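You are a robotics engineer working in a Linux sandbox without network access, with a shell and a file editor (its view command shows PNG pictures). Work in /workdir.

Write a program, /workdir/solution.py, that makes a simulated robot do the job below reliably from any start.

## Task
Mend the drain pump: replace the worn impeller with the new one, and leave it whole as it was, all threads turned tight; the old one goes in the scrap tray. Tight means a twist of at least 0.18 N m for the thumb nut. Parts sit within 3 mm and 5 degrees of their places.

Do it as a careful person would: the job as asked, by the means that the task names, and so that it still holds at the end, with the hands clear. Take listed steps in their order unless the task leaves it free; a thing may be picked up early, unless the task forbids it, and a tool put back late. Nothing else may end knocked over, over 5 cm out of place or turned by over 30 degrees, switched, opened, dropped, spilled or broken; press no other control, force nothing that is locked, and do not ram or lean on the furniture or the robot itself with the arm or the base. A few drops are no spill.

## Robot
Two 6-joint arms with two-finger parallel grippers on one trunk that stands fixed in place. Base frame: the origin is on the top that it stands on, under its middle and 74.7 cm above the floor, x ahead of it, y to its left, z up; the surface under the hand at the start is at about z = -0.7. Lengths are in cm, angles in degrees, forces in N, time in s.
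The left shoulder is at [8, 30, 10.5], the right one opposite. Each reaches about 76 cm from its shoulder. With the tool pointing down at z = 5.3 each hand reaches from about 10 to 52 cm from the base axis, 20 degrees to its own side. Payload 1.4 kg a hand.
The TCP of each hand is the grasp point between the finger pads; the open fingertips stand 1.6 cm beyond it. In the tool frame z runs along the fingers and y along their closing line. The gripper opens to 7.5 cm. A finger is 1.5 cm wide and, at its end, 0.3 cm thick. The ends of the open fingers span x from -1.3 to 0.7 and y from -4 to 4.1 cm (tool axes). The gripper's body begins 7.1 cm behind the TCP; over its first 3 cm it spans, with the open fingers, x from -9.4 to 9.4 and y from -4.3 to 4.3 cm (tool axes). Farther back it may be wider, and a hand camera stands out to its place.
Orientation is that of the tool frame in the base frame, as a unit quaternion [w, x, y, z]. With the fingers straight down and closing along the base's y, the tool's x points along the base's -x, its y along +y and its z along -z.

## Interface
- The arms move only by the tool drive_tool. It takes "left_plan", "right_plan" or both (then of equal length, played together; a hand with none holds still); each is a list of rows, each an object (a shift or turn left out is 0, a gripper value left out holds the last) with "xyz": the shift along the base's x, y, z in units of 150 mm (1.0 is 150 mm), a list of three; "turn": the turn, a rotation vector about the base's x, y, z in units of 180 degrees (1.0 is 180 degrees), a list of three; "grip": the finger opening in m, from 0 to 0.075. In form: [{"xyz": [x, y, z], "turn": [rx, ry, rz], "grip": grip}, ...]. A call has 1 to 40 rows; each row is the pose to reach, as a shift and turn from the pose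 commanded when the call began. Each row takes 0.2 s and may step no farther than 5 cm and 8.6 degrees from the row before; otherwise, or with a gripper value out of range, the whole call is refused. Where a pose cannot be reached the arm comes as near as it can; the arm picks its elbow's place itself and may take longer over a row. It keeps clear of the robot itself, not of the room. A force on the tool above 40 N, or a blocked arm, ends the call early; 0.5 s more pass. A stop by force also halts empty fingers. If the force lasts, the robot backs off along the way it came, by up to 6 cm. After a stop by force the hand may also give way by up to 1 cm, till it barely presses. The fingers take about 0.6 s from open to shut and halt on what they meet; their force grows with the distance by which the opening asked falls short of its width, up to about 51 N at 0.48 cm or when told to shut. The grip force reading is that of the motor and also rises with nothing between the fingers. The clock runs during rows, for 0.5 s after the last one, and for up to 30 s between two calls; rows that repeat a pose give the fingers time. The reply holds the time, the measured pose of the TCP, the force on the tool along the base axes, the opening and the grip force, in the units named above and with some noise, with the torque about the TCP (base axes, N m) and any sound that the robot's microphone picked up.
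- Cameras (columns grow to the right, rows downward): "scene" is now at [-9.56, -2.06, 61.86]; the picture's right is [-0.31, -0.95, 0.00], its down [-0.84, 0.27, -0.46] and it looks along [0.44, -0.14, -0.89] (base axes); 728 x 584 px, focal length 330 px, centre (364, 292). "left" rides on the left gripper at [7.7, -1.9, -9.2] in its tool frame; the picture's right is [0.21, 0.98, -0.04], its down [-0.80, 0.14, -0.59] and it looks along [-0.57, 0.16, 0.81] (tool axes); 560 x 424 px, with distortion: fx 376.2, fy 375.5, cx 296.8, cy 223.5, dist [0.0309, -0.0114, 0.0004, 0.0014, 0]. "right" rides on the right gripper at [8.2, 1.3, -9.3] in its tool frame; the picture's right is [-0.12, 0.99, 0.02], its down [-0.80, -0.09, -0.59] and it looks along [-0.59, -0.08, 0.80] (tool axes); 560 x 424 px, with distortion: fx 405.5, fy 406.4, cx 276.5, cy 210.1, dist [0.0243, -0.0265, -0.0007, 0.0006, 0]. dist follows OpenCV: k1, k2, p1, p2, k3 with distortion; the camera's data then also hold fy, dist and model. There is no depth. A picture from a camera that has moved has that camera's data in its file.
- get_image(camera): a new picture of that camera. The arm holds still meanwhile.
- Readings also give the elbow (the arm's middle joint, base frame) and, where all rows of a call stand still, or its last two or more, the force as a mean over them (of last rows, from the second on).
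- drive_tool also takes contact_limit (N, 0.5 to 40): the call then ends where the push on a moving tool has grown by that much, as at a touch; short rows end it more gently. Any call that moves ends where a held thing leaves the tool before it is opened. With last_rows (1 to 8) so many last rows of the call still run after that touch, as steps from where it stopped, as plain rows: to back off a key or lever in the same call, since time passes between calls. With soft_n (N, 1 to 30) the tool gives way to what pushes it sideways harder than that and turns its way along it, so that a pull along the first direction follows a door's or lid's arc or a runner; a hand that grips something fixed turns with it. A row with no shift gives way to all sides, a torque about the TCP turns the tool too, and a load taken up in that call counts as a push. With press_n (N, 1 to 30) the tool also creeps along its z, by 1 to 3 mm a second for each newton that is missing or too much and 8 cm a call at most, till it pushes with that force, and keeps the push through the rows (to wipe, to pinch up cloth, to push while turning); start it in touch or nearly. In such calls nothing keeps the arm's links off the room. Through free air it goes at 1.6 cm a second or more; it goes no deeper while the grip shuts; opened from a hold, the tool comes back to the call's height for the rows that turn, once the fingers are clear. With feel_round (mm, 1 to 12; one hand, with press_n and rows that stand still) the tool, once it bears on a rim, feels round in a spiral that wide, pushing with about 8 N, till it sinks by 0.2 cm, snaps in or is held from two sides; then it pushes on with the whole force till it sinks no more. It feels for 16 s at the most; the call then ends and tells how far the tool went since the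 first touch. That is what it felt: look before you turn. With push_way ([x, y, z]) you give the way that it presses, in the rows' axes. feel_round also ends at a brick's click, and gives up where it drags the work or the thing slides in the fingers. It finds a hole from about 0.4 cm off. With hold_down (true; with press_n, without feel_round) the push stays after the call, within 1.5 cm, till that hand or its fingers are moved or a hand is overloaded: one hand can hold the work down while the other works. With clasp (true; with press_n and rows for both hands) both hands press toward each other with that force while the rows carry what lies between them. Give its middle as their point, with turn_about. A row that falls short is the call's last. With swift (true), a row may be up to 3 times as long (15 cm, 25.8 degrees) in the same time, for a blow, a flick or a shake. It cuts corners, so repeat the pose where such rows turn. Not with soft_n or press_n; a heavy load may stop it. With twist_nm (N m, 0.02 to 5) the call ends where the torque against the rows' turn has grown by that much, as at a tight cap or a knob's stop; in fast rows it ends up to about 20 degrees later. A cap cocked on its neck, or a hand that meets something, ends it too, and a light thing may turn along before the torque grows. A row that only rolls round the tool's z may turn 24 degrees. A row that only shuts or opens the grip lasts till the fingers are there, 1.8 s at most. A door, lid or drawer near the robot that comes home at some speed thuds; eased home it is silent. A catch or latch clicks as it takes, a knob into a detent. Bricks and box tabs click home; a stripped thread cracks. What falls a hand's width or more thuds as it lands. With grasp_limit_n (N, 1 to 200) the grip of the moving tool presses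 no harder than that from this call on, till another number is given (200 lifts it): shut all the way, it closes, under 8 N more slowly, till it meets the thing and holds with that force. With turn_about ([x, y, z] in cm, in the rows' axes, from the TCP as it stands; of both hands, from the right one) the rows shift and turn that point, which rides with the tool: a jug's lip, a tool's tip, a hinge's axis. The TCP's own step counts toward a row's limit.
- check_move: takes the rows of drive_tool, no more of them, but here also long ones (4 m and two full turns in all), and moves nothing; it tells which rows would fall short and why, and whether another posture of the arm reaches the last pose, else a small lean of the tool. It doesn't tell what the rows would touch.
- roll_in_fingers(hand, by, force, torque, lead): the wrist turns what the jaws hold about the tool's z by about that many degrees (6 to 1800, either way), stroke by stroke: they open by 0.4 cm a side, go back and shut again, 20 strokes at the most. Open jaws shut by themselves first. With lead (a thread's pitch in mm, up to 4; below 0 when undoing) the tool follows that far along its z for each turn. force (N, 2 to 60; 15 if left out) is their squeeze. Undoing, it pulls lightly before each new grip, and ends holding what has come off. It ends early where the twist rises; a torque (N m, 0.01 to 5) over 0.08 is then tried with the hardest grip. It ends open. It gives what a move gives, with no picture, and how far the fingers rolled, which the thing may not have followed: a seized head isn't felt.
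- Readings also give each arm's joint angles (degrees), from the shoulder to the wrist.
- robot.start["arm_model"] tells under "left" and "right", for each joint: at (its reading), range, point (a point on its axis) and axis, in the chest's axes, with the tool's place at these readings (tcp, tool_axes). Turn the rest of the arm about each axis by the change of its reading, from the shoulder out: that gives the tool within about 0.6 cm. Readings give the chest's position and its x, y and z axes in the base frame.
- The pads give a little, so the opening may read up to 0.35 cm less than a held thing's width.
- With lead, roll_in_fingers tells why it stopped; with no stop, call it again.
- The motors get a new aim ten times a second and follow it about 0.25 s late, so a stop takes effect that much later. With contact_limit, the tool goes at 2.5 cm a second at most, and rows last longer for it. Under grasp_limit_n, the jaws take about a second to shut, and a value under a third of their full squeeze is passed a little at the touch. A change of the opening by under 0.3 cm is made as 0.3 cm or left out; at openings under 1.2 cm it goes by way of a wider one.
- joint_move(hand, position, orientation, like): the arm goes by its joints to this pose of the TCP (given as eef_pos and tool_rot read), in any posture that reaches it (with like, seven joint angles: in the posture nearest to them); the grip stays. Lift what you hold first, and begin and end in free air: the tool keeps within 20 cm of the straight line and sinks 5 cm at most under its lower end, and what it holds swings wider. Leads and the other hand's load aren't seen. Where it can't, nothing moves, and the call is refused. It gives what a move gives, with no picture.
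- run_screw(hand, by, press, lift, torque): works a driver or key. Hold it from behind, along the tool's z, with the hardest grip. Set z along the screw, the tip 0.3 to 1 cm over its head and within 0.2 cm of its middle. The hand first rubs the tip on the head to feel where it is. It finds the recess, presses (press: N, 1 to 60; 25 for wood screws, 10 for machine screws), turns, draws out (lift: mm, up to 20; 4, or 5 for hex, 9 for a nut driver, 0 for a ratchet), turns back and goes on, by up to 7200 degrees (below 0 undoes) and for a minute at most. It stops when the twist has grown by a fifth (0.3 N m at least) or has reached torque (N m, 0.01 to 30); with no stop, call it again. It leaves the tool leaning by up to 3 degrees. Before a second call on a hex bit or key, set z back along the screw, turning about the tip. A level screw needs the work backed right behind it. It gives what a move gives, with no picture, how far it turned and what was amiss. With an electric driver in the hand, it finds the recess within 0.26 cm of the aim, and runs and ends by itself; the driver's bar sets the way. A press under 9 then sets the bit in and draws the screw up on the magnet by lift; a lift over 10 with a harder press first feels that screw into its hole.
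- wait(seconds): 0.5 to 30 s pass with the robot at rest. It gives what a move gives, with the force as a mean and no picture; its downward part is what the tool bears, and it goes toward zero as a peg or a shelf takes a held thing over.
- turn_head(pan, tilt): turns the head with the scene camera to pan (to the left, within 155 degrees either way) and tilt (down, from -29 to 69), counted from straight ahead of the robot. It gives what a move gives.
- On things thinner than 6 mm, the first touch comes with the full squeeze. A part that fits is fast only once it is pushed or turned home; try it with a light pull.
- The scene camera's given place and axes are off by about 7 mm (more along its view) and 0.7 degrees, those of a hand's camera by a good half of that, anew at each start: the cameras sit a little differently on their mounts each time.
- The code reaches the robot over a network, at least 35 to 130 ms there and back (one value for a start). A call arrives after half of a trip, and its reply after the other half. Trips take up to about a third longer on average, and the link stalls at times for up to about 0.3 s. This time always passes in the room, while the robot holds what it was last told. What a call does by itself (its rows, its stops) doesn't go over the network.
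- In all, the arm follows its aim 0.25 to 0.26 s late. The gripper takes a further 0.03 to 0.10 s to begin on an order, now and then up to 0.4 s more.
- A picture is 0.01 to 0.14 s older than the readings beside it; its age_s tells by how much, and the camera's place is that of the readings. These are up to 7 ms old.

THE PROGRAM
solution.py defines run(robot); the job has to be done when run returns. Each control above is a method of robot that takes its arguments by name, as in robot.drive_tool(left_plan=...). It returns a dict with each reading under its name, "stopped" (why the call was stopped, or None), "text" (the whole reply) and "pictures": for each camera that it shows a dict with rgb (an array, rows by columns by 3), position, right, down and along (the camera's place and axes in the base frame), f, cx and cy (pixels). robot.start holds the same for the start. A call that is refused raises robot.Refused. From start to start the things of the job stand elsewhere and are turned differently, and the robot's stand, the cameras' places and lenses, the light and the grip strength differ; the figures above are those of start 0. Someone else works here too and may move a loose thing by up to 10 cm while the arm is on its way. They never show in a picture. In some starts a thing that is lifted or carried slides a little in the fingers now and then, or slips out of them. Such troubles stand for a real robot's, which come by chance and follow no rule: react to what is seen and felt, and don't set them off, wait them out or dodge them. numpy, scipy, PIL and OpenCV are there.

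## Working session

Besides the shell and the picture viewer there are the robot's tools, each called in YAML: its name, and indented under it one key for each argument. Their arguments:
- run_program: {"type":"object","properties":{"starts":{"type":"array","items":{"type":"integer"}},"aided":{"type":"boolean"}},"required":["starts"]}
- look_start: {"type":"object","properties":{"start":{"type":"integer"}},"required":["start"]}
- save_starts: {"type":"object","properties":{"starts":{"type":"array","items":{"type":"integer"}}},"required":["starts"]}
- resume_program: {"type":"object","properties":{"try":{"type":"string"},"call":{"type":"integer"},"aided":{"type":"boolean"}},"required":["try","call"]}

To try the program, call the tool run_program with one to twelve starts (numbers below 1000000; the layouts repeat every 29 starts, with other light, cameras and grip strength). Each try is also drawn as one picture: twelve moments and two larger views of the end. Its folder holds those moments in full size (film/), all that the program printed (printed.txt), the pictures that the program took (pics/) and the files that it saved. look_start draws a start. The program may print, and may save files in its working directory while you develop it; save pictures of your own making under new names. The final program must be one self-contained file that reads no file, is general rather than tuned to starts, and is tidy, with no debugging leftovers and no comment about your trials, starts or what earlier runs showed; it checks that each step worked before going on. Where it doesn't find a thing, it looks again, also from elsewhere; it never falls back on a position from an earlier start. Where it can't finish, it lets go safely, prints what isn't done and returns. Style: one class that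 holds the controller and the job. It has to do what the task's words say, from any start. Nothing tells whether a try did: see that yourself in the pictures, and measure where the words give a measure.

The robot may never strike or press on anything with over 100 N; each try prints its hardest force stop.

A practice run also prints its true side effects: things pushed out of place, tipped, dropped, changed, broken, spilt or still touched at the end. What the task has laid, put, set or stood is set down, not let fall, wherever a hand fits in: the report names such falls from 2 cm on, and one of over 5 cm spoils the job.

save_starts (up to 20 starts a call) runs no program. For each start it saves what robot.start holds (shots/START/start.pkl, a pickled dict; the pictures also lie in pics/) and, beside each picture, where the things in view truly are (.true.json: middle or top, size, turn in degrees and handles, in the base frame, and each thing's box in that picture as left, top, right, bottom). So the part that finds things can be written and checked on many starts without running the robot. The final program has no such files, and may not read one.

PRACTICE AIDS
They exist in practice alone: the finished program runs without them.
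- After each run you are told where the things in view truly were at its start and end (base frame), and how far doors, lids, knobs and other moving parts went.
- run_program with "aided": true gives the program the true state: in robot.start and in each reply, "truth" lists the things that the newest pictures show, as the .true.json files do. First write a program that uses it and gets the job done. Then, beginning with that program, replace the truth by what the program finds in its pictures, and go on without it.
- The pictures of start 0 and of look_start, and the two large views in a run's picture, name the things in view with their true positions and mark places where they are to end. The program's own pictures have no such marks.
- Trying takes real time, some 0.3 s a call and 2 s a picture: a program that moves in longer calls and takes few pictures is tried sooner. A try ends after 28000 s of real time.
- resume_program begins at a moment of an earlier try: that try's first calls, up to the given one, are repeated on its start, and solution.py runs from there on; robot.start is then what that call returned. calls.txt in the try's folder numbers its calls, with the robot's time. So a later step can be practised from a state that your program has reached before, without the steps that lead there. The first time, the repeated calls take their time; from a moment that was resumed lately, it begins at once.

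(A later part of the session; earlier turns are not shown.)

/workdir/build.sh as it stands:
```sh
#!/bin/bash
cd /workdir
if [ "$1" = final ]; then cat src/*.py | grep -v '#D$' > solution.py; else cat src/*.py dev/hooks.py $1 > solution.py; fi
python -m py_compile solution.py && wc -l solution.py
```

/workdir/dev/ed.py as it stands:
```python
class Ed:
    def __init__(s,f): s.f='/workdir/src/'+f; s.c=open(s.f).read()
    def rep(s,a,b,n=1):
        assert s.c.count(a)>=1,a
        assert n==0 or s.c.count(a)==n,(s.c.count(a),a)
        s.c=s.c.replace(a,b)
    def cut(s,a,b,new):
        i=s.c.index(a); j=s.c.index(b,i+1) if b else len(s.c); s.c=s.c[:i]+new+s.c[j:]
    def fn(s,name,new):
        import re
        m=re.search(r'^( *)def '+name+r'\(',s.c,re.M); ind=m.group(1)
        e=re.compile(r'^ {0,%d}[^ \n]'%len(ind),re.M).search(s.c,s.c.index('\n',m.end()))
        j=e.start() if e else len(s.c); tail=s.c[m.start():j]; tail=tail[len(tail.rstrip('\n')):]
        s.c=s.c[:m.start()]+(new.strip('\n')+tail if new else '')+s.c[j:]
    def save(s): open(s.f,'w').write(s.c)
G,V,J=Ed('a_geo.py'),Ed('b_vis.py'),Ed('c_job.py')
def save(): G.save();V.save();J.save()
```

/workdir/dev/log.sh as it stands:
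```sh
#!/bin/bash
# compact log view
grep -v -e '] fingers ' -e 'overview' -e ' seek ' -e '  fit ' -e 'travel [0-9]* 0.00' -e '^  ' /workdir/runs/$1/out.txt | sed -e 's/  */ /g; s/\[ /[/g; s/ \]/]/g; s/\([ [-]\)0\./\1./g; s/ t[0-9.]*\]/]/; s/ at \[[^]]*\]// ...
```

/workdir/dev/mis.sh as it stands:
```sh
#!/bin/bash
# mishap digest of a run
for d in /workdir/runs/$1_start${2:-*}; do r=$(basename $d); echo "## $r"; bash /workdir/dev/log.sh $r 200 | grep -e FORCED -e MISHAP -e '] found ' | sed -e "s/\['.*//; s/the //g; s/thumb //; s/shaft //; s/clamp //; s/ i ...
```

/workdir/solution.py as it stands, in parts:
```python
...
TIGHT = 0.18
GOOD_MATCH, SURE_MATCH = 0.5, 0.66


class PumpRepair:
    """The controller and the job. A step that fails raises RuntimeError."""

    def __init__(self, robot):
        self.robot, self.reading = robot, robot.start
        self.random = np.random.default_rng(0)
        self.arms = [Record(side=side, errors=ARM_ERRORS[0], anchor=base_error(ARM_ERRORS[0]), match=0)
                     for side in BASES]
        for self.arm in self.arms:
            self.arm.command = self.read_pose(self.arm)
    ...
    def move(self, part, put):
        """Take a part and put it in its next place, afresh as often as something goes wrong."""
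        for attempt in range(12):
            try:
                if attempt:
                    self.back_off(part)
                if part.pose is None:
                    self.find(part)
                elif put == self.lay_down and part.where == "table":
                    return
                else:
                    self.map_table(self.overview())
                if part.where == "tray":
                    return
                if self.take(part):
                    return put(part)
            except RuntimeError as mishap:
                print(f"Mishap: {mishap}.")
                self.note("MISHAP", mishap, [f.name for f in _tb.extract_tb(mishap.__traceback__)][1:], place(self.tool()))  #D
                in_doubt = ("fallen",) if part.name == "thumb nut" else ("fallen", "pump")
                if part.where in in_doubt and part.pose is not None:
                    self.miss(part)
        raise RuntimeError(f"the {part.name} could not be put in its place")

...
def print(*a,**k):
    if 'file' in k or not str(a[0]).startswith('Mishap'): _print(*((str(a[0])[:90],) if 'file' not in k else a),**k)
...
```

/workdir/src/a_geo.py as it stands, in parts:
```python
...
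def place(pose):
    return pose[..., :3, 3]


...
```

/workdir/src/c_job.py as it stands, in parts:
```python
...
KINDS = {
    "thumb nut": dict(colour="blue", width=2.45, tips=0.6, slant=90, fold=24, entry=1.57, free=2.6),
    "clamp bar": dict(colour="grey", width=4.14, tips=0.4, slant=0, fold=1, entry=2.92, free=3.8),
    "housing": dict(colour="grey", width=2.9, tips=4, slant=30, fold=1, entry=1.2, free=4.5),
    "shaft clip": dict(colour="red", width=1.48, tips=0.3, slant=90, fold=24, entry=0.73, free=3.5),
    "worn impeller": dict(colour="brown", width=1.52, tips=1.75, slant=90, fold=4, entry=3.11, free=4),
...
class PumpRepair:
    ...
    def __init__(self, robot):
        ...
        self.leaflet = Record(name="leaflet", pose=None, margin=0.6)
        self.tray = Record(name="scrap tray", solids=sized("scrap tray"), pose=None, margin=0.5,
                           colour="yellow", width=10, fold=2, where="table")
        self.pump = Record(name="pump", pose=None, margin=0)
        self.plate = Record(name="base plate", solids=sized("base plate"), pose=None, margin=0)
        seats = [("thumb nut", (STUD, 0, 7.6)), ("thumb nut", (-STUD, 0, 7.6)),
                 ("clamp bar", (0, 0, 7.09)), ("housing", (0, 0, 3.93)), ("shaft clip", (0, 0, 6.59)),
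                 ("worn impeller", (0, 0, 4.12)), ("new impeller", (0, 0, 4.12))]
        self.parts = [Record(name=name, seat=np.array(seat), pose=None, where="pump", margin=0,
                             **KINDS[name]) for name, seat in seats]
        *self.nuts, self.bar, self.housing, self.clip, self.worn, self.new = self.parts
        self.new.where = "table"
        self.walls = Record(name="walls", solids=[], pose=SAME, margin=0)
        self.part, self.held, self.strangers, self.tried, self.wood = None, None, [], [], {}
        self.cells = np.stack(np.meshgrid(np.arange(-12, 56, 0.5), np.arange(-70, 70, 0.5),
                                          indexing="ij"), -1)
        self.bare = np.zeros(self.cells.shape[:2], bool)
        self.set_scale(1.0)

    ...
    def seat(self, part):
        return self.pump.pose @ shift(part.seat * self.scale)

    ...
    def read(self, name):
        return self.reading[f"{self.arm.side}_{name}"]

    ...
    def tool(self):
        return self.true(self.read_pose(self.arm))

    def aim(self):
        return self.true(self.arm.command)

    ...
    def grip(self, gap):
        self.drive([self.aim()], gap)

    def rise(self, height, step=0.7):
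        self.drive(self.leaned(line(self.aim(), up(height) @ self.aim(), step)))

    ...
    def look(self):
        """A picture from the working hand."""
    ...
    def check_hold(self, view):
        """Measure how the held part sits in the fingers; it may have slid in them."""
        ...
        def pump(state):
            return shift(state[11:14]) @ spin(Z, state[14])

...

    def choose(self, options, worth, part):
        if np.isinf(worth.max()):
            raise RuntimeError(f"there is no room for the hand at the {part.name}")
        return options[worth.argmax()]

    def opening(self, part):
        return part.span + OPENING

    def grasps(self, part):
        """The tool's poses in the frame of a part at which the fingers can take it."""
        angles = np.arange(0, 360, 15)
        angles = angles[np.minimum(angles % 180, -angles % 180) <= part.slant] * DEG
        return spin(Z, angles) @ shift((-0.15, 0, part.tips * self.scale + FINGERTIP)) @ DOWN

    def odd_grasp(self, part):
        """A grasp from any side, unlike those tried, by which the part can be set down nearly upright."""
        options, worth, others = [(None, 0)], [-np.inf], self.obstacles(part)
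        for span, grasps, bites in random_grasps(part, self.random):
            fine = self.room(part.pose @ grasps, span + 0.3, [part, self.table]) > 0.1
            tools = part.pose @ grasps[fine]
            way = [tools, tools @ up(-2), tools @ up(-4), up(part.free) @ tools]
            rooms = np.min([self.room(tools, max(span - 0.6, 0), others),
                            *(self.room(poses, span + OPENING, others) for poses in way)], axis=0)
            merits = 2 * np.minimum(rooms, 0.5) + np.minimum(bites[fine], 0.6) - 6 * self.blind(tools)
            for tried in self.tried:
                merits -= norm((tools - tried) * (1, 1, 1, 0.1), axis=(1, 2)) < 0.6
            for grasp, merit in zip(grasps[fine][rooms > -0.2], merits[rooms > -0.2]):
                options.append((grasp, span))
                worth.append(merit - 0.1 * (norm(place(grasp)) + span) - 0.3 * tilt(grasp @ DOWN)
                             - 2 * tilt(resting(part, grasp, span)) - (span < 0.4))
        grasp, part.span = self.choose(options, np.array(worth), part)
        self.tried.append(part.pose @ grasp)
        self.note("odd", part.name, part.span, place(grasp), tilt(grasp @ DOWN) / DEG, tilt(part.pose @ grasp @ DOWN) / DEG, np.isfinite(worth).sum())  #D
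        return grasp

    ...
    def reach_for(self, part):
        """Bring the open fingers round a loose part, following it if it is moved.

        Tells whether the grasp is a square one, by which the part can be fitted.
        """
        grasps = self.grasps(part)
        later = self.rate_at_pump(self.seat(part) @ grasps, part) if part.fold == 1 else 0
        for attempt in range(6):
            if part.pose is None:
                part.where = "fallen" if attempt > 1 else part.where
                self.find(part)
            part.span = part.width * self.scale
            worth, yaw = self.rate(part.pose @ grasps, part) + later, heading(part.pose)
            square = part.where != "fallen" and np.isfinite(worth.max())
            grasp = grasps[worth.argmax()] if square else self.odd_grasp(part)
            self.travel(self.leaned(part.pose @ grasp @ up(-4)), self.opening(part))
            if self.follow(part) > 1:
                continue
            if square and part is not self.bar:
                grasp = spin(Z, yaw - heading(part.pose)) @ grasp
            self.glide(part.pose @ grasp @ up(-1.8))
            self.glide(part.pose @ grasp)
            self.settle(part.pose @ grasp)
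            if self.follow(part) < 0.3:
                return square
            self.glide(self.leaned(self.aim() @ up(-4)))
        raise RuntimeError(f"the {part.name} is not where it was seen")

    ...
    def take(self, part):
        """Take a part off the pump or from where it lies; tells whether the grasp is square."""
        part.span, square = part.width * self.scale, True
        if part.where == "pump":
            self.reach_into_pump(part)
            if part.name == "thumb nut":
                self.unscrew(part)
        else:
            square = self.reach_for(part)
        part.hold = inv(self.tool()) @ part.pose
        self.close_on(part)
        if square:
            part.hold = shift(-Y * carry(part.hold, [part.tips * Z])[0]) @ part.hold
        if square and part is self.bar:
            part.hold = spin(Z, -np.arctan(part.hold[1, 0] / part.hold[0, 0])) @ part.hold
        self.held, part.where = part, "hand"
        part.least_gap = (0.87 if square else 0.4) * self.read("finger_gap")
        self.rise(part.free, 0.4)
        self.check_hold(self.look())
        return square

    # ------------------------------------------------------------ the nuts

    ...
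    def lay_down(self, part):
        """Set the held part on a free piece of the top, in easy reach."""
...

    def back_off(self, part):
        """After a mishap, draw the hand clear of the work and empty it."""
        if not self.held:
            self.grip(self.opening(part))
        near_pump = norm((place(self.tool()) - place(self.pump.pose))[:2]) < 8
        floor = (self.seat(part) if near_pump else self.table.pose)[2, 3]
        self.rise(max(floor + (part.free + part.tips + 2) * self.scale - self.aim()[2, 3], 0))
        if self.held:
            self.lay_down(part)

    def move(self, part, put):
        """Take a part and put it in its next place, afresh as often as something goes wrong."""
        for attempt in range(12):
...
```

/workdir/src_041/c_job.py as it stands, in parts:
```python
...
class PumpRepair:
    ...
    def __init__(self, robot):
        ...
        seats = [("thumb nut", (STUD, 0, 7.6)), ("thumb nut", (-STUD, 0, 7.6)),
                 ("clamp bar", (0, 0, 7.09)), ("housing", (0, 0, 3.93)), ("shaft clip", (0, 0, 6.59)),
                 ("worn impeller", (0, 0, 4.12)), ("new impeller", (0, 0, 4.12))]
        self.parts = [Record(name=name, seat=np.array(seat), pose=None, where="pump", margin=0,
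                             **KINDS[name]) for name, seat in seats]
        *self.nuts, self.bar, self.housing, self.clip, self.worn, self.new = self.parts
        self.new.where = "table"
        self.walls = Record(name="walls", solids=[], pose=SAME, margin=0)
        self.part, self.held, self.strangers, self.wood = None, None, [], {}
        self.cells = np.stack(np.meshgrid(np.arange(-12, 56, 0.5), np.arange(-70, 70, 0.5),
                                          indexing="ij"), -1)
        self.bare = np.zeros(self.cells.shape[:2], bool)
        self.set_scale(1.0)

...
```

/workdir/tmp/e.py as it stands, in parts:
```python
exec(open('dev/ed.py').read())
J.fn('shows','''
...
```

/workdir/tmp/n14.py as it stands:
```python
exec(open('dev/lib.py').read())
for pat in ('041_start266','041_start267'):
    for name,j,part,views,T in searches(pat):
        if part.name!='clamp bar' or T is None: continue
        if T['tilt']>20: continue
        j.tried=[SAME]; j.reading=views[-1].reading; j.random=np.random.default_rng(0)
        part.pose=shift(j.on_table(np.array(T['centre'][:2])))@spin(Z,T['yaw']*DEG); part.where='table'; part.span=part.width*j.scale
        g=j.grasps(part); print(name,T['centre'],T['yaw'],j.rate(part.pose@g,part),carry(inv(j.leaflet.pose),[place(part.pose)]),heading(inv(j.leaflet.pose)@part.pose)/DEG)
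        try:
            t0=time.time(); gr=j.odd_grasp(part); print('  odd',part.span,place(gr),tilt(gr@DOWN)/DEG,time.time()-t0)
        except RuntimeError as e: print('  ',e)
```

View /workdir/tmp/s.png

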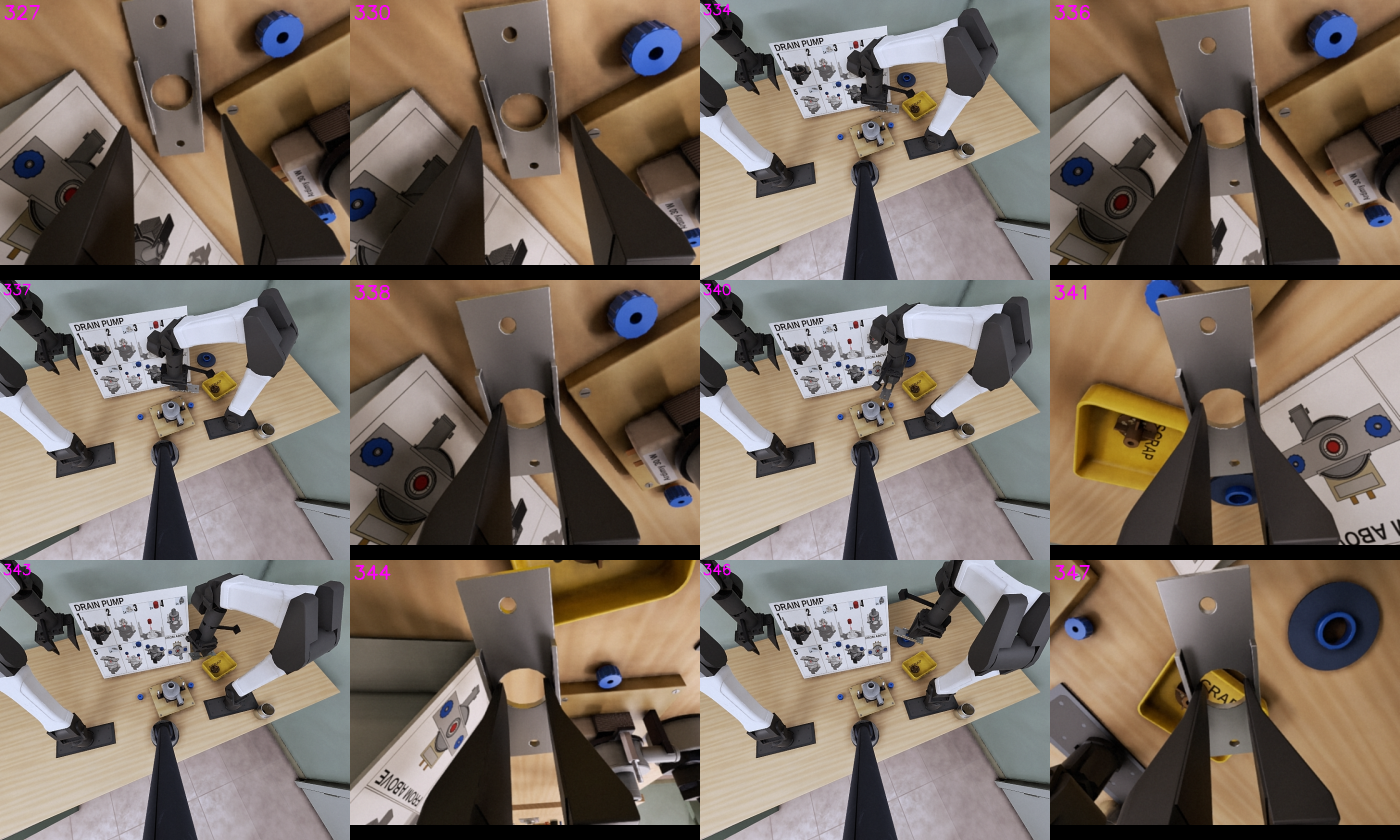

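```bash
cd /workdir && export OMP_NUM_THREADS=1 && python - <<'E'
exec(open('dev/ed.py').read())
J.rep("self.part, self.held, self.strangers, self.tried, self.wood = None, None, [], [], {}","self.part, self.held, self.strangers, self.wood = None, None, [], {}")
J.rep("""pose=None, where="pump", margin=0,
                             **KINDS""","""pose=None, where="pump", margin=0, tried=[],
                             **KINDS""")
J.rep("""            for tried in self.tried:
                merits -= norm((tools - tried) * (1, 1, 1, 0.1), axis=(1, 2)) < 0.6
""","""            merits -= self.times_tried(tools, part)
""")
J.rep("""        self.tried.append(part.pose @ grasp)
""","")
J.rep("""    def choose(self, options""",'''    def times_tried(self, poses, part):
        """How often the hand has gone for a part in nearly each of these poses."""
        return sum(norm((poses - tried) * (1, 1, 1, 0.15), axis=(1, 2)) < 0.6 for tried in part.tried)

    def choose(self, options''')
J.rep("""            square = part.where != "fallen" and np.isfinite(worth.max())
            grasp = grasps[worth.argmax()] if square else self.odd_grasp(part)
""","""            worth = np.where(self.times_tried(part.pose @ grasps, part) < 2, worth, -np.inf)
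            square = part.where != "fallen" and np.isfinite(worth.max())
            grasp = grasps[worth.argmax()] if square else self.odd_grasp(part)
            part.tried.append(part.pose @ grasp)
""")
J.rep("""        self.check_hold(self.look())
        return square
""","""        self.check_hold(self.look())
        part.tried.clear()
        return square
""")
J.fn('back_off','''
    def back_off(self, part):
        """After a mishap, draw the hand clear and empty it; shut fingers could wedge if opened first."""
        if not self.held and self.read("finger_gap") > 0.1:
            self.grip(self.opening(part))
        near_pump = norm((place(self.tool()) - place(self.pump.pose))[:2]) < 8
        floor = (self.seat(part) if near_pump else self.table.pose)[2, 3]
        self.rise(max(floor + (part.free + part.tips + 2) * self.scale - self.aim()[2, 3], 0))
        if self.held:
            self.lay_down(part)
        self.grip(self.opening(part))
''')
save()
E
sed -i 's/j.tried=\[SAME\]; /part.tried=[SAME]; /' tmp/n14.py; python tmp/n14.py | grep odd; grep -n "span" src/c_job.py | cut -c1-140; cat dev/x_slip.py | head -8
```

```text
  odd 0.19995162850867257 [ 1.78 -1.83  2.1 ] 1.875988026782389 0.28952836990356445
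  odd 3.89132595717165 [-0.66  0.    1.65] 1.8000784810172554 0.2864675521850586
  odd 0.2002888360308935 [-1.08  1.84  2.15] 2.965521098898063 0.28165602684020996
453:        self.walls.solids = [box(*span, (-50, 99)) for span in (
830:        return part.span + OPENING
841:        for span, grasps, bites in random_grasps(part, self.random):
842:            fine = self.room(part.pose @ grasps, span + 0.3, [part, self.table]) > 0.1
845:            rooms = np.min([self.room(tools, max(span - 0.6, 0), others),
846:                            *(self.room(poses, span + OPENING, others) for poses in way)], axis=0)
850:                options.append((grasp, span))
851:                worth.append(merit - 0.1 * (norm(place(grasp)) + span) - 0.3 * tilt(grasp @ DOWN)
852:                             - 2 * tilt(resting(part, grasp, span)) - (span < 0.4))
853:        grasp, part.span = self.choose(options, np.array(worth), part)
854:        self.note("odd", part.name, part.span, place(grasp), tilt(grasp @ DOWN) / DEG, tilt(part.pose @ grasp @ DOWN) / DEG, np.isfinite
883:            part.span = part.width * self.scale
928:        if abs(self.read("finger_gap") - part.span) > 0.25 + 0.12 * part.span:
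933:        part.span, square = part.width * self.scale, True
1029:        poses = poses @ resting(part, inv(part.hold), part.span)


# practice only: let the held part slip at random moments
import sys as _sys
SLIP_P=0.008; SLIP_MAX=2; SLIP_ONLY=None; SLIP_SEED=2
_drive=PumpRepair.drive; _S=Record(n=0,rng=None,parts=[])
def _d(self,poses,gap=None,**o):
    caller=_sys._getframe(1).f_code.co_name; c2=_sys._getframe(2).f_code.co_name
```

```bash
cd /workdir && python - <<'E'
exec(open('dev/ed.py').read())
J.rep("""where="pump", margin=0, tried=[],
                             **KINDS""","""where="pump", margin=0,
                             span=0, tried=[], **KINDS""")
save()
E
bash build.sh dev/x_slip.py
```

```text
1882 solution.py
```

run_program:
  starts: [256,257,258,259,261,262,264,265,276,277,278,279]
  aided: true

```text
start 256: the program ran to its end; ended at 832 s after 527 calls; force stops 0; side effects: none; picture: runs/043_start256/film.png
truly, at the start (base frame, cm): new impeller middle [14.2, 0.2, 0.8], turned 44.0 degrees; pump housing middle [17.5, 13.8, 8.4], turned -104.0 degrees; clamp bar middle [18.9, 13.4, 9.1], turned -104.0 degrees; thumb nut middle [20.2, 18.3, 9.9], turned 47.0 degrees; thumb nut middle [17.7, 8.5, 9.9], turned 178.0 degrees; scrap top [18.0, -14.5, 0.0], turned -92.0 degrees; dust filter middle [36.1, -22.3, 0.5], turned -39.0 degrees; leaflet middle [46.5, 5.0, 12.4], turned -121.0 degrees; scrap tray middle [18.0, -14.5, 1.1], turned -92.0 degrees
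truly, at the end (base frame, cm): pump housing middle [17.4, 13.8, 8.4], turned -105.0 degrees; clamp bar middle [18.8, 13.3, 9.1], turned -104.0 degrees; thumb nut middle [20.2, 18.3, 9.9], turned 37.0 degrees; thumb nut middle [17.7, 8.5, 9.9], turned -9.0 degrees; worn impeller middle [18.0, -12.7, 1.2], turned -122.0 degrees; scrap top [18.0, -14.5, 0.0], turned -92.0 degrees; dust filter middle [36.1, -22.3, 0.5], turned -39.0 degrees; scrap tray middle [18.0, -14.5, 1.1], turned -92.0 degrees; leaflet middle [46.5, 5.0, 12.4], turned -121.0 degrees; trim sleeve middle [-3.7, -14.5, 2.5], turned -86.0 degrees
The pump is mended.

start 257: the program ran to its end; ended at 957 s after 596 calls; force stops 0; side effects: none; picture: runs/043_start257/film.png
truly, at the start (base frame, cm): new impeller middle [26.2, 7.8, 0.9], turned 136.0 degrees; pump housing middle [16.2, -6.7, 8.5], turned -85.0 degrees; clamp bar middle [17.7, -6.6, 9.2], turned -85.0 degrees; thumb nut middle [17.2, -1.5, 10.1], turned -50.0 degrees; thumb nut middle [18.2, -11.7, 10.0], turned -85.0 degrees; scrap top [26.9, -32.8, 0.1], turned -79.0 degrees; dust filter middle [41.0, -37.4, 0.5], turned -28.0 degrees; scrap tray middle [26.9, -32.8, 1.2], turned -79.0 degrees; leaflet middle [45.6, 7.6, 13.3], turned -81.0 degrees; trim sleeve middle [1.4, -43.2, 2.6], turned -122.0 degrees
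truly, at the end (base frame, cm): pump housing middle [16.2, -6.7, 8.5], turned -84.0 degrees; clamp bar middle [17.6, -6.5, 9.2], turned -85.0 degrees; thumb nut middle [17.2, -1.5, 10.0], turned -58.0 degrees; thumb nut middle [18.2, -11.7, 10.0], turned 175.0 degrees; worn impeller middle [26.6, -30.8, 1.3], turned -139.0 degrees; scrap top [26.9, -32.8, 0.1], turned -79.0 degrees; scrap tray middle [26.9, -32.8, 1.2], turned -79.0 degrees; dust filter middle [41.0, -37.4, 0.5], turned -28.0 degrees; leaflet middle [45.6, 7.6, 13.3], turned -81.0 degrees; trim sleeve middle [1.4, -43.2, 2.6], turned -122.0 degrees
The pump is mended.

start 258: the program ran to its end; ended at 817 s after 500 calls; force stops 0; side effects: none; picture: runs/043_start258/film.png
truly, at the start (base frame, cm): new impeller middle [26.3, 17.8, 0.6], turned -98.0 degrees; pump housing middle [13.5, 9.5, 8.1], turned -88.0 degrees; clamp bar middle [15.0, 9.6, 8.8], turned -88.0 degrees; thumb nut middle [14.9, 14.6, 9.6], turned 89.0 degrees; thumb nut middle [15.2, 4.6, 9.5], turned -88.0 degrees; scrap top [22.2, -16.9, -0.1], turned -95.0 degrees; dust filter middle [43.2, -25.9, 0.3], turned -63.0 degrees; leaflet middle [41.8, 17.9, 13.4], turned -87.0 degrees; scrap tray middle [22.2, -16.9, 1.0], turned -95.0 degrees; trim sleeve middle [-1.9, -24.1, 2.4], turned -88.0 degrees
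truly, at the end (base frame, cm): pump housing middle [13.5, 9.5, 8.1], turned -88.0 degrees; clamp bar middle [15.0, 9.6, 8.8], turned -88.0 degrees; thumb nut middle [14.9, 14.6, 9.5], turned 96.0 degrees; thumb nut middle [15.2, 4.6, 9.5], turned -129.0 degrees; worn impeller middle [22.6, -15.6, 1.0], turned -139.0 degrees; scrap top [22.2, -16.9, -0.1], turned -95.0 degrees; leaflet middle [41.9, 18.0, 13.4], turned -87.0 degrees; scrap tray middle [22.2, -16.9, 1.0], turned -95.0 degrees; dust filter middle [43.2, -25.9, 0.3], turned -63.0 degrees; trim sleeve middle [-1.9, -24.1, 2.4], turned -88.0 degrees
The pump is mended.

start 259: the program ran to its end; ended at 725 s after 459 calls; force stops 0; side effects: none; picture: runs/043_start259/film.png
truly, at the start (base frame, cm): new impeller middle [23.9, 30.3, 0.7], turned 153.0 degrees; pump housing middle [15.4, 15.8, 8.7], turned -95.0 degrees; clamp bar middle [17.0, 15.6, 9.5], turned -95.0 degrees; thumb nut middle [17.5, 21.0, 10.5], turned 141.0 degrees; thumb nut middle [16.5, 10.2, 10.3], turned -95.0 degrees; scrap top [20.5, -12.4, -0.1], turned -88.0 degrees; leaflet middle [41.6, 22.6, 13.3], turned -97.0 degrees; dust filter middle [37.5, -14.1, 0.3], turned -120.0 degrees; scrap tray middle [20.5, -12.4, 1.0], turned -88.0 degrees; trim sleeve middle [-0.6, -15.6, 2.4], turned -88.0 degrees
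truly, at the end (base frame, cm): pump housing middle [15.3, 15.7, 8.7], turned -95.0 degrees; clamp bar middle [16.9, 15.6, 9.5], turned -95.0 degrees; shaft clip middle [17.0, 15.6, 8.9], turned -111.0 degrees; thumb nut middle [17.5, 21.0, 10.3], turned -125.0 degrees; thumb nut middle [16.5, 10.2, 10.3], turned 164.0 degrees; worn impeller middle [20.5, -10.7, 1.1], turned -103.0 degrees; scrap top [20.5, -12.4, -0.1], turned -88.0 degrees; leaflet middle [41.6, 22.6, 13.3], turned -97.0 degrees; scrap tray middle [20.5, -12.4, 1.0], turned -88.0 degrees; dust filter middle [37.5, -14.1, 0.3], turned -120.0 degrees; trim sleeve middle [-0.6, -15.6, 2.4], turned -88.0 degrees
The pump is mended.

start 261: the program ran to its end; ended at 831 s after 519 calls; force stops 0; side effects: none; picture: runs/043_start261/film.png
truly, at the start (base frame, cm): new impeller middle [18.8, 7.9, 0.5], turned -106.0 degrees; pump housing middle [17.3, -5.0, 8.1], turned -97.0 degrees; clamp bar middle [18.8, -5.2, 8.8], turned -97.0 degrees; thumb nut middle [19.4, -0.1, 9.6], turned 3.0 degrees; thumb nut middle [18.3, -10.2, 9.6], turned -112.0 degrees; scrap top [21.8, -32.7, -0.3], turned -82.0 degrees; scrap tray middle [21.8, -32.7, 0.8], turned -82.0 degrees; dust filter middle [35.2, -37.6, 0.2], turned -97.0 degrees; leaflet middle [44.2, -4.7, 13.6], turned -94.0 degrees; trim sleeve middle [-3.0, -38.2, 2.2], turned -97.0 degrees
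truly, at the end (base frame, cm): pump housing middle [17.3, -5.0, 8.1], turned -97.0 degrees; clamp bar middle [18.8, -5.1, 8.8], turned -97.0 degrees; thumb nut middle [19.4, -0.1, 9.6], turned -165.0 degrees; thumb nut middle [18.3, -10.2, 9.6], turned -28.0 degrees; worn impeller middle [22.0, -34.7, 0.9], turned 136.0 degrees; scrap top [21.8, -32.7, -0.3], turned -82.0 degrees; scrap tray middle [21.8, -32.7, 0.8], turned -82.0 degrees; dust filter middle [35.2, -37.6, 0.2], turned -97.0 degrees; leaflet middle [44.2, -4.7, 13.6], turned -94.0 degrees; trim sleeve middle [-3.0, -38.2, 2.2], turned -97.0 degrees
The pump is mended.

start 262: the program ran to its end; ended at 728 s after 475 calls; force stops 0; side effects: none; picture: runs/043_start262/film.png
truly, at the start (base frame, cm): new impeller middle [10.9, -2.1, 0.2], turned 164.0 degrees; pump housing middle [19.7, -14.2, 7.6], turned -85.0 degrees; clamp bar middle [21.2, -14.1, 8.3], turned -85.0 degrees; thumb nut middle [20.8, -9.2, 9.1], turned 155.0 degrees; thumb nut middle [21.5, -19.0, 9.1], turned -115.0 degrees; scrap top [29.0, -37.8, -0.5], turned -91.0 degrees; scrap tray middle [29.0, -37.8, 0.6], turned -91.0 degrees; dust filter middle [48.7, -46.0, -0.1], turned -23.0 degrees; leaflet middle [48.1, -3.7, 13.3], turned -97.0 degrees; trim sleeve middle [4.3, -48.3, 2.0], turned -36.0 degrees
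truly, at the end (base frame, cm): pump housing middle [19.6, -14.3, 7.6], turned -85.0 degrees; clamp bar middle [21.1, -14.2, 8.3], turned -86.0 degrees; thumb nut middle [20.8, -9.2, 9.0], turned -35.0 degrees; thumb nut middle [21.5, -19.0, 9.0], turned 19.0 degrees; worn impeller middle [29.4, -35.8, 0.6], turned -136.0 degrees; scrap top [29.0, -37.7, -0.5], turned -91.0 degrees; scrap tray middle [29.0, -37.7, 0.6], turned -91.0 degrees; trim sleeve middle [4.3, -48.3, 2.0], turned -36.0 degrees; dust filter middle [48.7, -46.0, -0.1], turned -23.0 degrees; leaflet middle [48.1, -3.7, 13.3], turned -97.0 degrees
The pump is mended.

start 264: the program ran to its end; ended at 720 s after 440 calls; force stops 0; side effects: none; picture: runs/043_start264/film.png
truly, at the start (base frame, cm): new impeller middle [22.5, 37.2, 0.5], turned -124.0 degrees; pump housing middle [17.4, 14.7, 8.4], turned -88.0 degrees; clamp bar middle [19.0, 14.7, 9.2], turned -88.0 degrees; thumb nut middle [18.8, 20.1, 10.0], turned 112.0 degrees; thumb nut middle [19.2, 9.4, 10.0], turned 8.0 degrees; scrap top [25.6, -10.6, -0.3], turned -83.0 degrees; dust filter middle [38.7, -20.1, 0.1], turned -33.0 degrees; leaflet middle [48.6, 17.3, 13.4], turned -88.0 degrees; scrap tray middle [25.6, -10.6, 0.8], turned -83.0 degrees; trim sleeve middle [7.5, -13.4, 2.2], turned -78.0 degrees
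truly, at the end (base frame, cm): pump housing middle [17.3, 14.7, 8.4], turned -89.0 degrees; clamp bar middle [18.9, 14.6, 9.2], turned -88.0 degrees; thumb nut middle [18.8, 20.1, 10.0], turned -139.0 degrees; thumb nut middle [19.2, 9.4, 10.0], turned -17.0 degrees; worn impeller middle [25.2, -8.6, 0.9], turned -128.0 degrees; scrap top [25.6, -10.6, -0.3], turned -83.0 degrees; leaflet middle [48.6, 17.3, 13.4], turned -88.0 degrees; dust filter middle [38.7, -20.1, 0.1], turned -33.0 degrees; scrap tray middle [25.6, -10.6, 0.8], turned -83.0 degrees; trim sleeve middle [7.5, -13.4, 2.2], turned -78.0 degrees
The pump is mended.

start 265: the program ran to its end; ended at 1835 s after 580 calls; force stops 0; side effects: none; picture: runs/043_start265/film.png
truly, at the start (base frame, cm): new impeller middle [17.3, 5.3, 0.9], turned -124.0 degrees; pump housing middle [17.5, -10.6, 8.3], turned -83.0 degrees; clamp bar middle [19.0, -10.4, 9.0], turned -83.0 degrees; thumb nut middle [18.4, -5.5, 9.9], turned 158.0 degrees; thumb nut middle [19.6, -15.4, 9.8], turned -83.0 degrees; scrap top [27.9, -37.5, 0.1], turned -79.0 degrees; dust filter middle [48.2, -40.1, 0.6], turned -99.0 degrees; scrap tray middle [27.9, -37.5, 1.2], turned -79.0 degrees; leaflet middle [41.1, 1.1, 13.2], turned -100.0 degrees; trim sleeve middle [3.2, -45.5, 2.6], turned -109.0 degrees
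truly, at the end (base frame, cm): new impeller middle [17.3, 5.3, 0.9], turned -124.0 degrees; pump housing middle [17.5, -10.6, 8.3], turned -83.0 degrees; clamp bar middle [19.0, -10.4, 9.0], turned -83.0 degrees; thumb nut middle [18.4, -5.5, 9.9], turned 158.0 degrees; thumb nut middle [49.3, -17.1, 0.9], turned -91.0 degrees; scrap top [27.9, -37.5, 0.1], turned -79.0 degrees; scrap tray middle [27.9, -37.5, 1.2], turned -79.0 degrees; leaflet middle [41.1, 1.1, 13.2], turned -100.0 degrees; trim sleeve middle [3.2, -45.5, 2.6], turned -109.0 degrees; dust filter middle [48.6, -40.8, 0.6], turned -101.0 degrees
Stopped because the thumb nut could not be put in its place. Not done:

start 276: the program ran to its end; ended at 942 s after 633 calls; force stops 0; side effects: none; picture: runs/043_start276/film.png
truly, at the start (base frame, cm): new impeller middle [13.9, 5.3, 0.7], turned -96.0 degrees; pump housing middle [13.1, 16.9, 8.0], turned -91.0 degrees; clamp bar middle [14.5, 16.9, 8.7], turned -91.0 degrees; thumb nut middle [14.6, 21.7, 9.6], turned -148.0 degrees; thumb nut middle [14.5, 12.0, 9.6], turned -140.0 degrees; scrap top [19.6, -11.5, 0.0], turned -95.0 degrees; leaflet middle [42.6, 24.4, 12.5], turned -96.0 degrees; dust filter middle [34.5, -15.4, 0.5], turned -36.0 degrees; scrap tray middle [19.6, -11.5, 1.1], turned -95.0 degrees
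truly, at the end (base frame, cm): pump housing middle [13.1, 16.9, 8.0], turned -90.0 degrees; clamp bar middle [14.5, 16.9, 8.7], turned -91.0 degrees; shaft clip middle [14.5, 16.9, 8.2], turned -89.0 degrees; thumb nut middle [14.6, 21.7, 9.4], turned 9.0 degrees; thumb nut middle [14.5, 12.0, 9.4], turned 34.0 degrees; worn impeller middle [20.0, -9.3, 1.1], turned -111.0 degrees; scrap top [19.6, -11.5, 0.0], turned -95.0 degrees; dust filter middle [34.5, -15.4, 0.5], turned -36.0 degrees; leaflet middle [42.6, 24.4, 12.5], turned -96.0 degrees; scrap tray middle [19.6, -11.5, 1.1], turned -95.0 degrees
The pump is mended.

start 277: the program ran to its end; ended at 710 s after 446 calls; force stops 0; side effects: none; picture: runs/043_start277/film.png
truly, at the start (base frame, cm): new impeller middle [25.7, -35.9, 0.9], turned -29.0 degrees; pump housing middle [18.7, -21.9, 8.9], turned -84.0 degrees; clamp bar middle [20.4, -21.8, 9.7], turned -84.0 degrees; thumb nut middle [19.8, -16.3, 10.5], turned -84.0 degrees; thumb nut middle [20.9, -27.2, 10.5], turned -84.0 degrees; leaflet middle [49.3, -20.4, 13.0], turned -89.0 degrees; scrap tray middle [29.2, -48.7, 1.1], turned -71.0 degrees; dust filter middle [50.6, -49.0, 0.5], turned -88.0 degrees; trim sleeve middle [5.8, -56.0, 2.5], turned -39.0 degrees
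truly, at the end (base frame, cm): pump housing middle [18.7, -22.0, 8.9], turned -84.0 degrees; clamp bar middle [20.3, -21.7, 9.7], turned -85.0 degrees; thumb nut middle [19.8, -16.3, 10.5], turned -74.0 degrees; thumb nut middle [20.9, -27.2, 10.5], turned -61.0 degrees; worn impeller middle [29.9, -50.8, 1.3], turned -101.0 degrees; scrap top [29.2, -48.7, 0.0], turned -71.0 degrees; scrap tray middle [29.2, -48.7, 1.1], turned -71.0 degrees; leaflet middle [49.3, -20.4, 13.0], turned -89.0 degrees; trim sleeve middle [5.8, -56.0, 2.5], turned -39.0 degrees; dust filter middle [50.6, -49.0, 0.5], turned -88.0 degrees
The pump is mended.

start 278: the program ran to its end; ended at 730 s after 437 calls; force stops 0; side effects: none; picture: runs/043_start278/film.png
truly, at the start (base frame, cm): new impeller middle [17.0, -0.3, 0.5], turned 153.0 degrees; pump housing middle [16.3, -16.1, 8.4], turned -98.0 degrees; clamp bar middle [17.9, -16.3, 9.2], turned -98.0 degrees; thumb nut middle [18.7, -11.0, 10.2], turned 22.0 degrees; thumb nut middle [17.1, -21.7, 10.0], turned -98.0 degrees; leaflet middle [45.5, -22.7, 11.7], turned -86.0 degrees; scrap tray middle [19.8, -44.7, 0.7], turned -101.0 degrees; dust filter middle [38.6, -56.2, 0.1], turned -98.0 degrees; trim sleeve middle [-1.4, -46.0, 2.1], turned -57.0 degrees
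truly, at the end (base frame, cm): pump housing middle [16.3, -16.1, 8.4], turned -98.0 degrees; clamp bar middle [17.9, -16.4, 9.2], turned -99.0 degrees; thumb nut middle [18.7, -11.0, 10.0], turned -60.0 degrees; thumb nut middle [17.1, -21.7, 10.0], turned 49.0 degrees; worn impeller middle [20.1, -42.6, 0.9], turned 168.0 degrees; scrap top [19.8, -44.7, -0.4], turned -101.0 degrees; scrap tray middle [19.8, -44.7, 0.7], turned -101.0 degrees; leaflet middle [45.5, -22.7, 11.7], turned -86.0 degrees; trim sleeve middle [-1.4, -46.0, 2.1], turned -57.0 degrees; dust filter middle [38.6, -56.2, 0.1], turned -98.0 degrees
The pump is mended.

start 279: the program ran to its end; ended at 908 s after 525 calls; force stops 0; side effects: none; picture: runs/043_start279/film.png
truly, at the start (base frame, cm): new impeller middle [27.0, 35.5, 0.9], turned 65.0 degrees; pump housing middle [17.2, 12.2, 8.1], turned -91.0 degrees; clamp bar middle [18.7, 12.1, 8.8], turned -91.0 degrees; thumb nut middle [18.8, 17.0, 9.6], turned 24.0 degrees; thumb nut middle [18.6, 7.3, 9.6], turned -133.0 degrees; scrap top [24.3, -13.5, 0.2], turned -86.0 degrees; dust filter middle [36.0, -24.7, 0.6], turned -111.0 degrees; leaflet middle [49.7, 15.1, 12.8], turned -107.0 degrees; scrap tray middle [24.3, -13.5, 1.3], turned -86.0 degrees; trim sleeve middle [-1.5, -17.7, 2.7], turned -136.0 degrees
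truly, at the end (base frame, cm): pump housing middle [17.2, 12.1, 8.1], turned -91.0 degrees; clamp bar middle [18.6, 12.1, 8.8], turned -91.0 degrees; shaft clip middle [18.7, 12.1, 8.3], turned -76.0 degrees; thumb nut middle [18.8, 17.0, 9.6], turned -169.0 degrees; thumb nut middle [18.6, 7.3, 9.6], turned 65.0 degrees; worn impeller middle [24.3, -11.9, 1.3], turned -116.0 degrees; scrap top [24.3, -13.5, 0.2], turned -86.0 degrees; dust filter middle [36.0, -24.7, 0.6], turned -111.0 degrees; leaflet middle [49.7, 15.1, 12.8], turned -107.0 degrees; scrap tray middle [24.3, -13.5, 1.3], turned -86.0 degrees; trim sleeve middle [-1.5, -17.7, 2.7], turned -136.0 degrees
The pump is mended.
```

```bash
cd /workdir; bash dev/mis.sh 043 '*' 520
```

```text
## 043_start256
[131] FORCED bar travel [-19.95 3.97 13.48];[152] found bar table err [.13 .16 .04] tilt .9/0;[292] FORCED housing rise [-7.13 13.71 -.1];[344] found nut table err [.3 .13 -.32] tilt .0/44;[362] found nut fallen err [.16 .13 -.18] tilt 45.3/44;

## 043_start257
[21] found scrap tray table err [.59 -.36 -.2] tilt .0/0;[65] FORCED nut travel [9.88 4.71 6.77];[83] found nut fallen err [.21 -.18 -.03] tilt 89.7/90;[83] there is no room for hand at nut ;[100] found nut fallen err [.16 -.16 -.09] tilt 89.1/90;[121] nut doesn't lie as it was set down ;[135] found nut fallen err [.32 -.09 -.11] tilt 46.1/44;[145] fingers didn't close on nut ;[159] found nut fallen err [.3 -.03 -.13] tilt 45.5/44;[233] FORCED nut travel [-1.16 9.5 5.01];[248] found nut table err [.43 -.24 -.17] ti

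## 043_start258
[136] FORCED bar travel [.21 .35 13.51];[154] found bar table err [.22 -.37 -.09] tilt 2.3/0;[264] FORCED clip rise [1.51 11.54 .82];[282] found clip fallen err [.13 -.09 .07] tilt 87.7/90;

## 043_start259

## 043_start261
[238] FORCED clip travel [36.58 15.62 13.64];[256] found clip fallen err [.09 .07 .53] tilt 91.3/90;[432] FORCED nut travel [13.71 6.74 10.64];[447] found nut table err [.08 .18 .21] tilt 3.5/0;

## 043_start262
[183] FORCED worn rise [.08 -.08 7.2];

## 043_start264

## 043_start265
[22] found scrap tray table err [1.09 .19 .11] tilt .0/0;[69] FORCED nut travel [8.09 5.32 16.1];[133] nut is not to be seen ;[196] nut is not to be seen ;[259] nut is not to be seen ;[323] nut is not to be seen ;[385] nut is not to be seen ;[405] found nut fallen err [. .25 .27] tilt 86.3/90;[405] there is no room for hand at nut ;[428] found nut fallen err [.1 .26 .26] tilt 86.8/90;[428] there is no room for hand at nut ;[451] found nut fallen err [.09 .31 .25] tilt 87.4/90;[451] there is no room for hand at nut 

## 043_start276
[193] FORCED bar travel [-12.32 10.27 13.51];[221] found bar table err [-.05 .09 .15] tilt 1.0/0;[249] FORCED housing rise [.21 .06 5.58];

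## 043_start277
[211] FORCED new rise [14.58 3.65 -1.98];

## 043_start278

## 043_start279
[260] FORCED housing travel [-2.56 7.35 10.31];[281] found housing fallen err [-.02 .09 .04] tilt 89.8/90;[302] housing doesn't lie as it was set down ;[319] found housing table err [-.14 .34 .07] tilt .1/0;
```

```bash
cd /workdir && python - <<'E'
exec(open('dev/ed.py').read())
J.rep("GOOD_MATCH, SURE_MATCH = 0.5, 0.66\n","GOOD_MATCH, SURE_MATCH = 0.5, 0.66\n# A step that fails raises RuntimeError; a fit that has nothing to go by may raise ValueError.\nMISHAPS = (RuntimeError, ValueError)\n")
J.rep('"""The controller and the job. A step that fails raises RuntimeError."""','"""The controller and the job."""')
J.rep("except RuntimeError as","except MISHAPS as",3)
save()
E
bash build.sh final && python - <<'E'
import ast,re,collections,numpy as np
s=open('/workdir/solution.py').read()
print('long',[(i+1,len(l)) for i,l in enumerate(s.split('\n')) if len(l)>112])
print('leftovers',re.findall(r'self\.note|self\.trace|_cmp|_tb\b|open\(|truth|#D|pickle',s))
w=collections.Counter(re.findall(r'[A-Za-z_]\w*',s)); t=ast.parse(s)
names=[n.name for n in ast.walk(t) if isinstance(n,ast.FunctionDef)]+[x.id for n in t.body if isinstance(n,ast.Assign) for x in ast.walk(n.targets[0]) if isinstance(x,ast.Name)]
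print('unused',[n for n in names if w[n]<2], 'classes',[n.name for n in t.body if isinstance(n,ast.ClassDef)], issubclass(np.linalg.LinAlgError,ValueError))
print('\n'.join(l.strip() for l in s.split('\n') if '#' in l and '-----' not in l))
E
cp solution.py tmp/final_044.py; cp -r src src_044
```

```text
1798 solution.py
long []
leftovers []
unused ['__init__'] classes ['PumpRepair'] True
# What the readings miss, as (usual value, spread): joint angles, shift and turn of the arm's base.
# The outline of a finger as its camera sees it: tool frame, y counted from the pad.
# The pump's frame: origin on the shaft at the top of the plate, x along the clamp bar,
# the outlet toward -y. A part's frame lies in the middle of its foot.
# For each kind of part: its colour; its width between the fingers, the height of the fingertips
# over its foot and how many degrees off its y axis they may close; in how many steps of a full turn
# it fits; and the heights over its seat at which it first meets the pump and is free of it.
# A step that fails raises RuntimeError; a fit that has nothing to go by may raise ValueError.
# Of a shiny thing that mirrors the wood, only a small patch at the top shows.
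```

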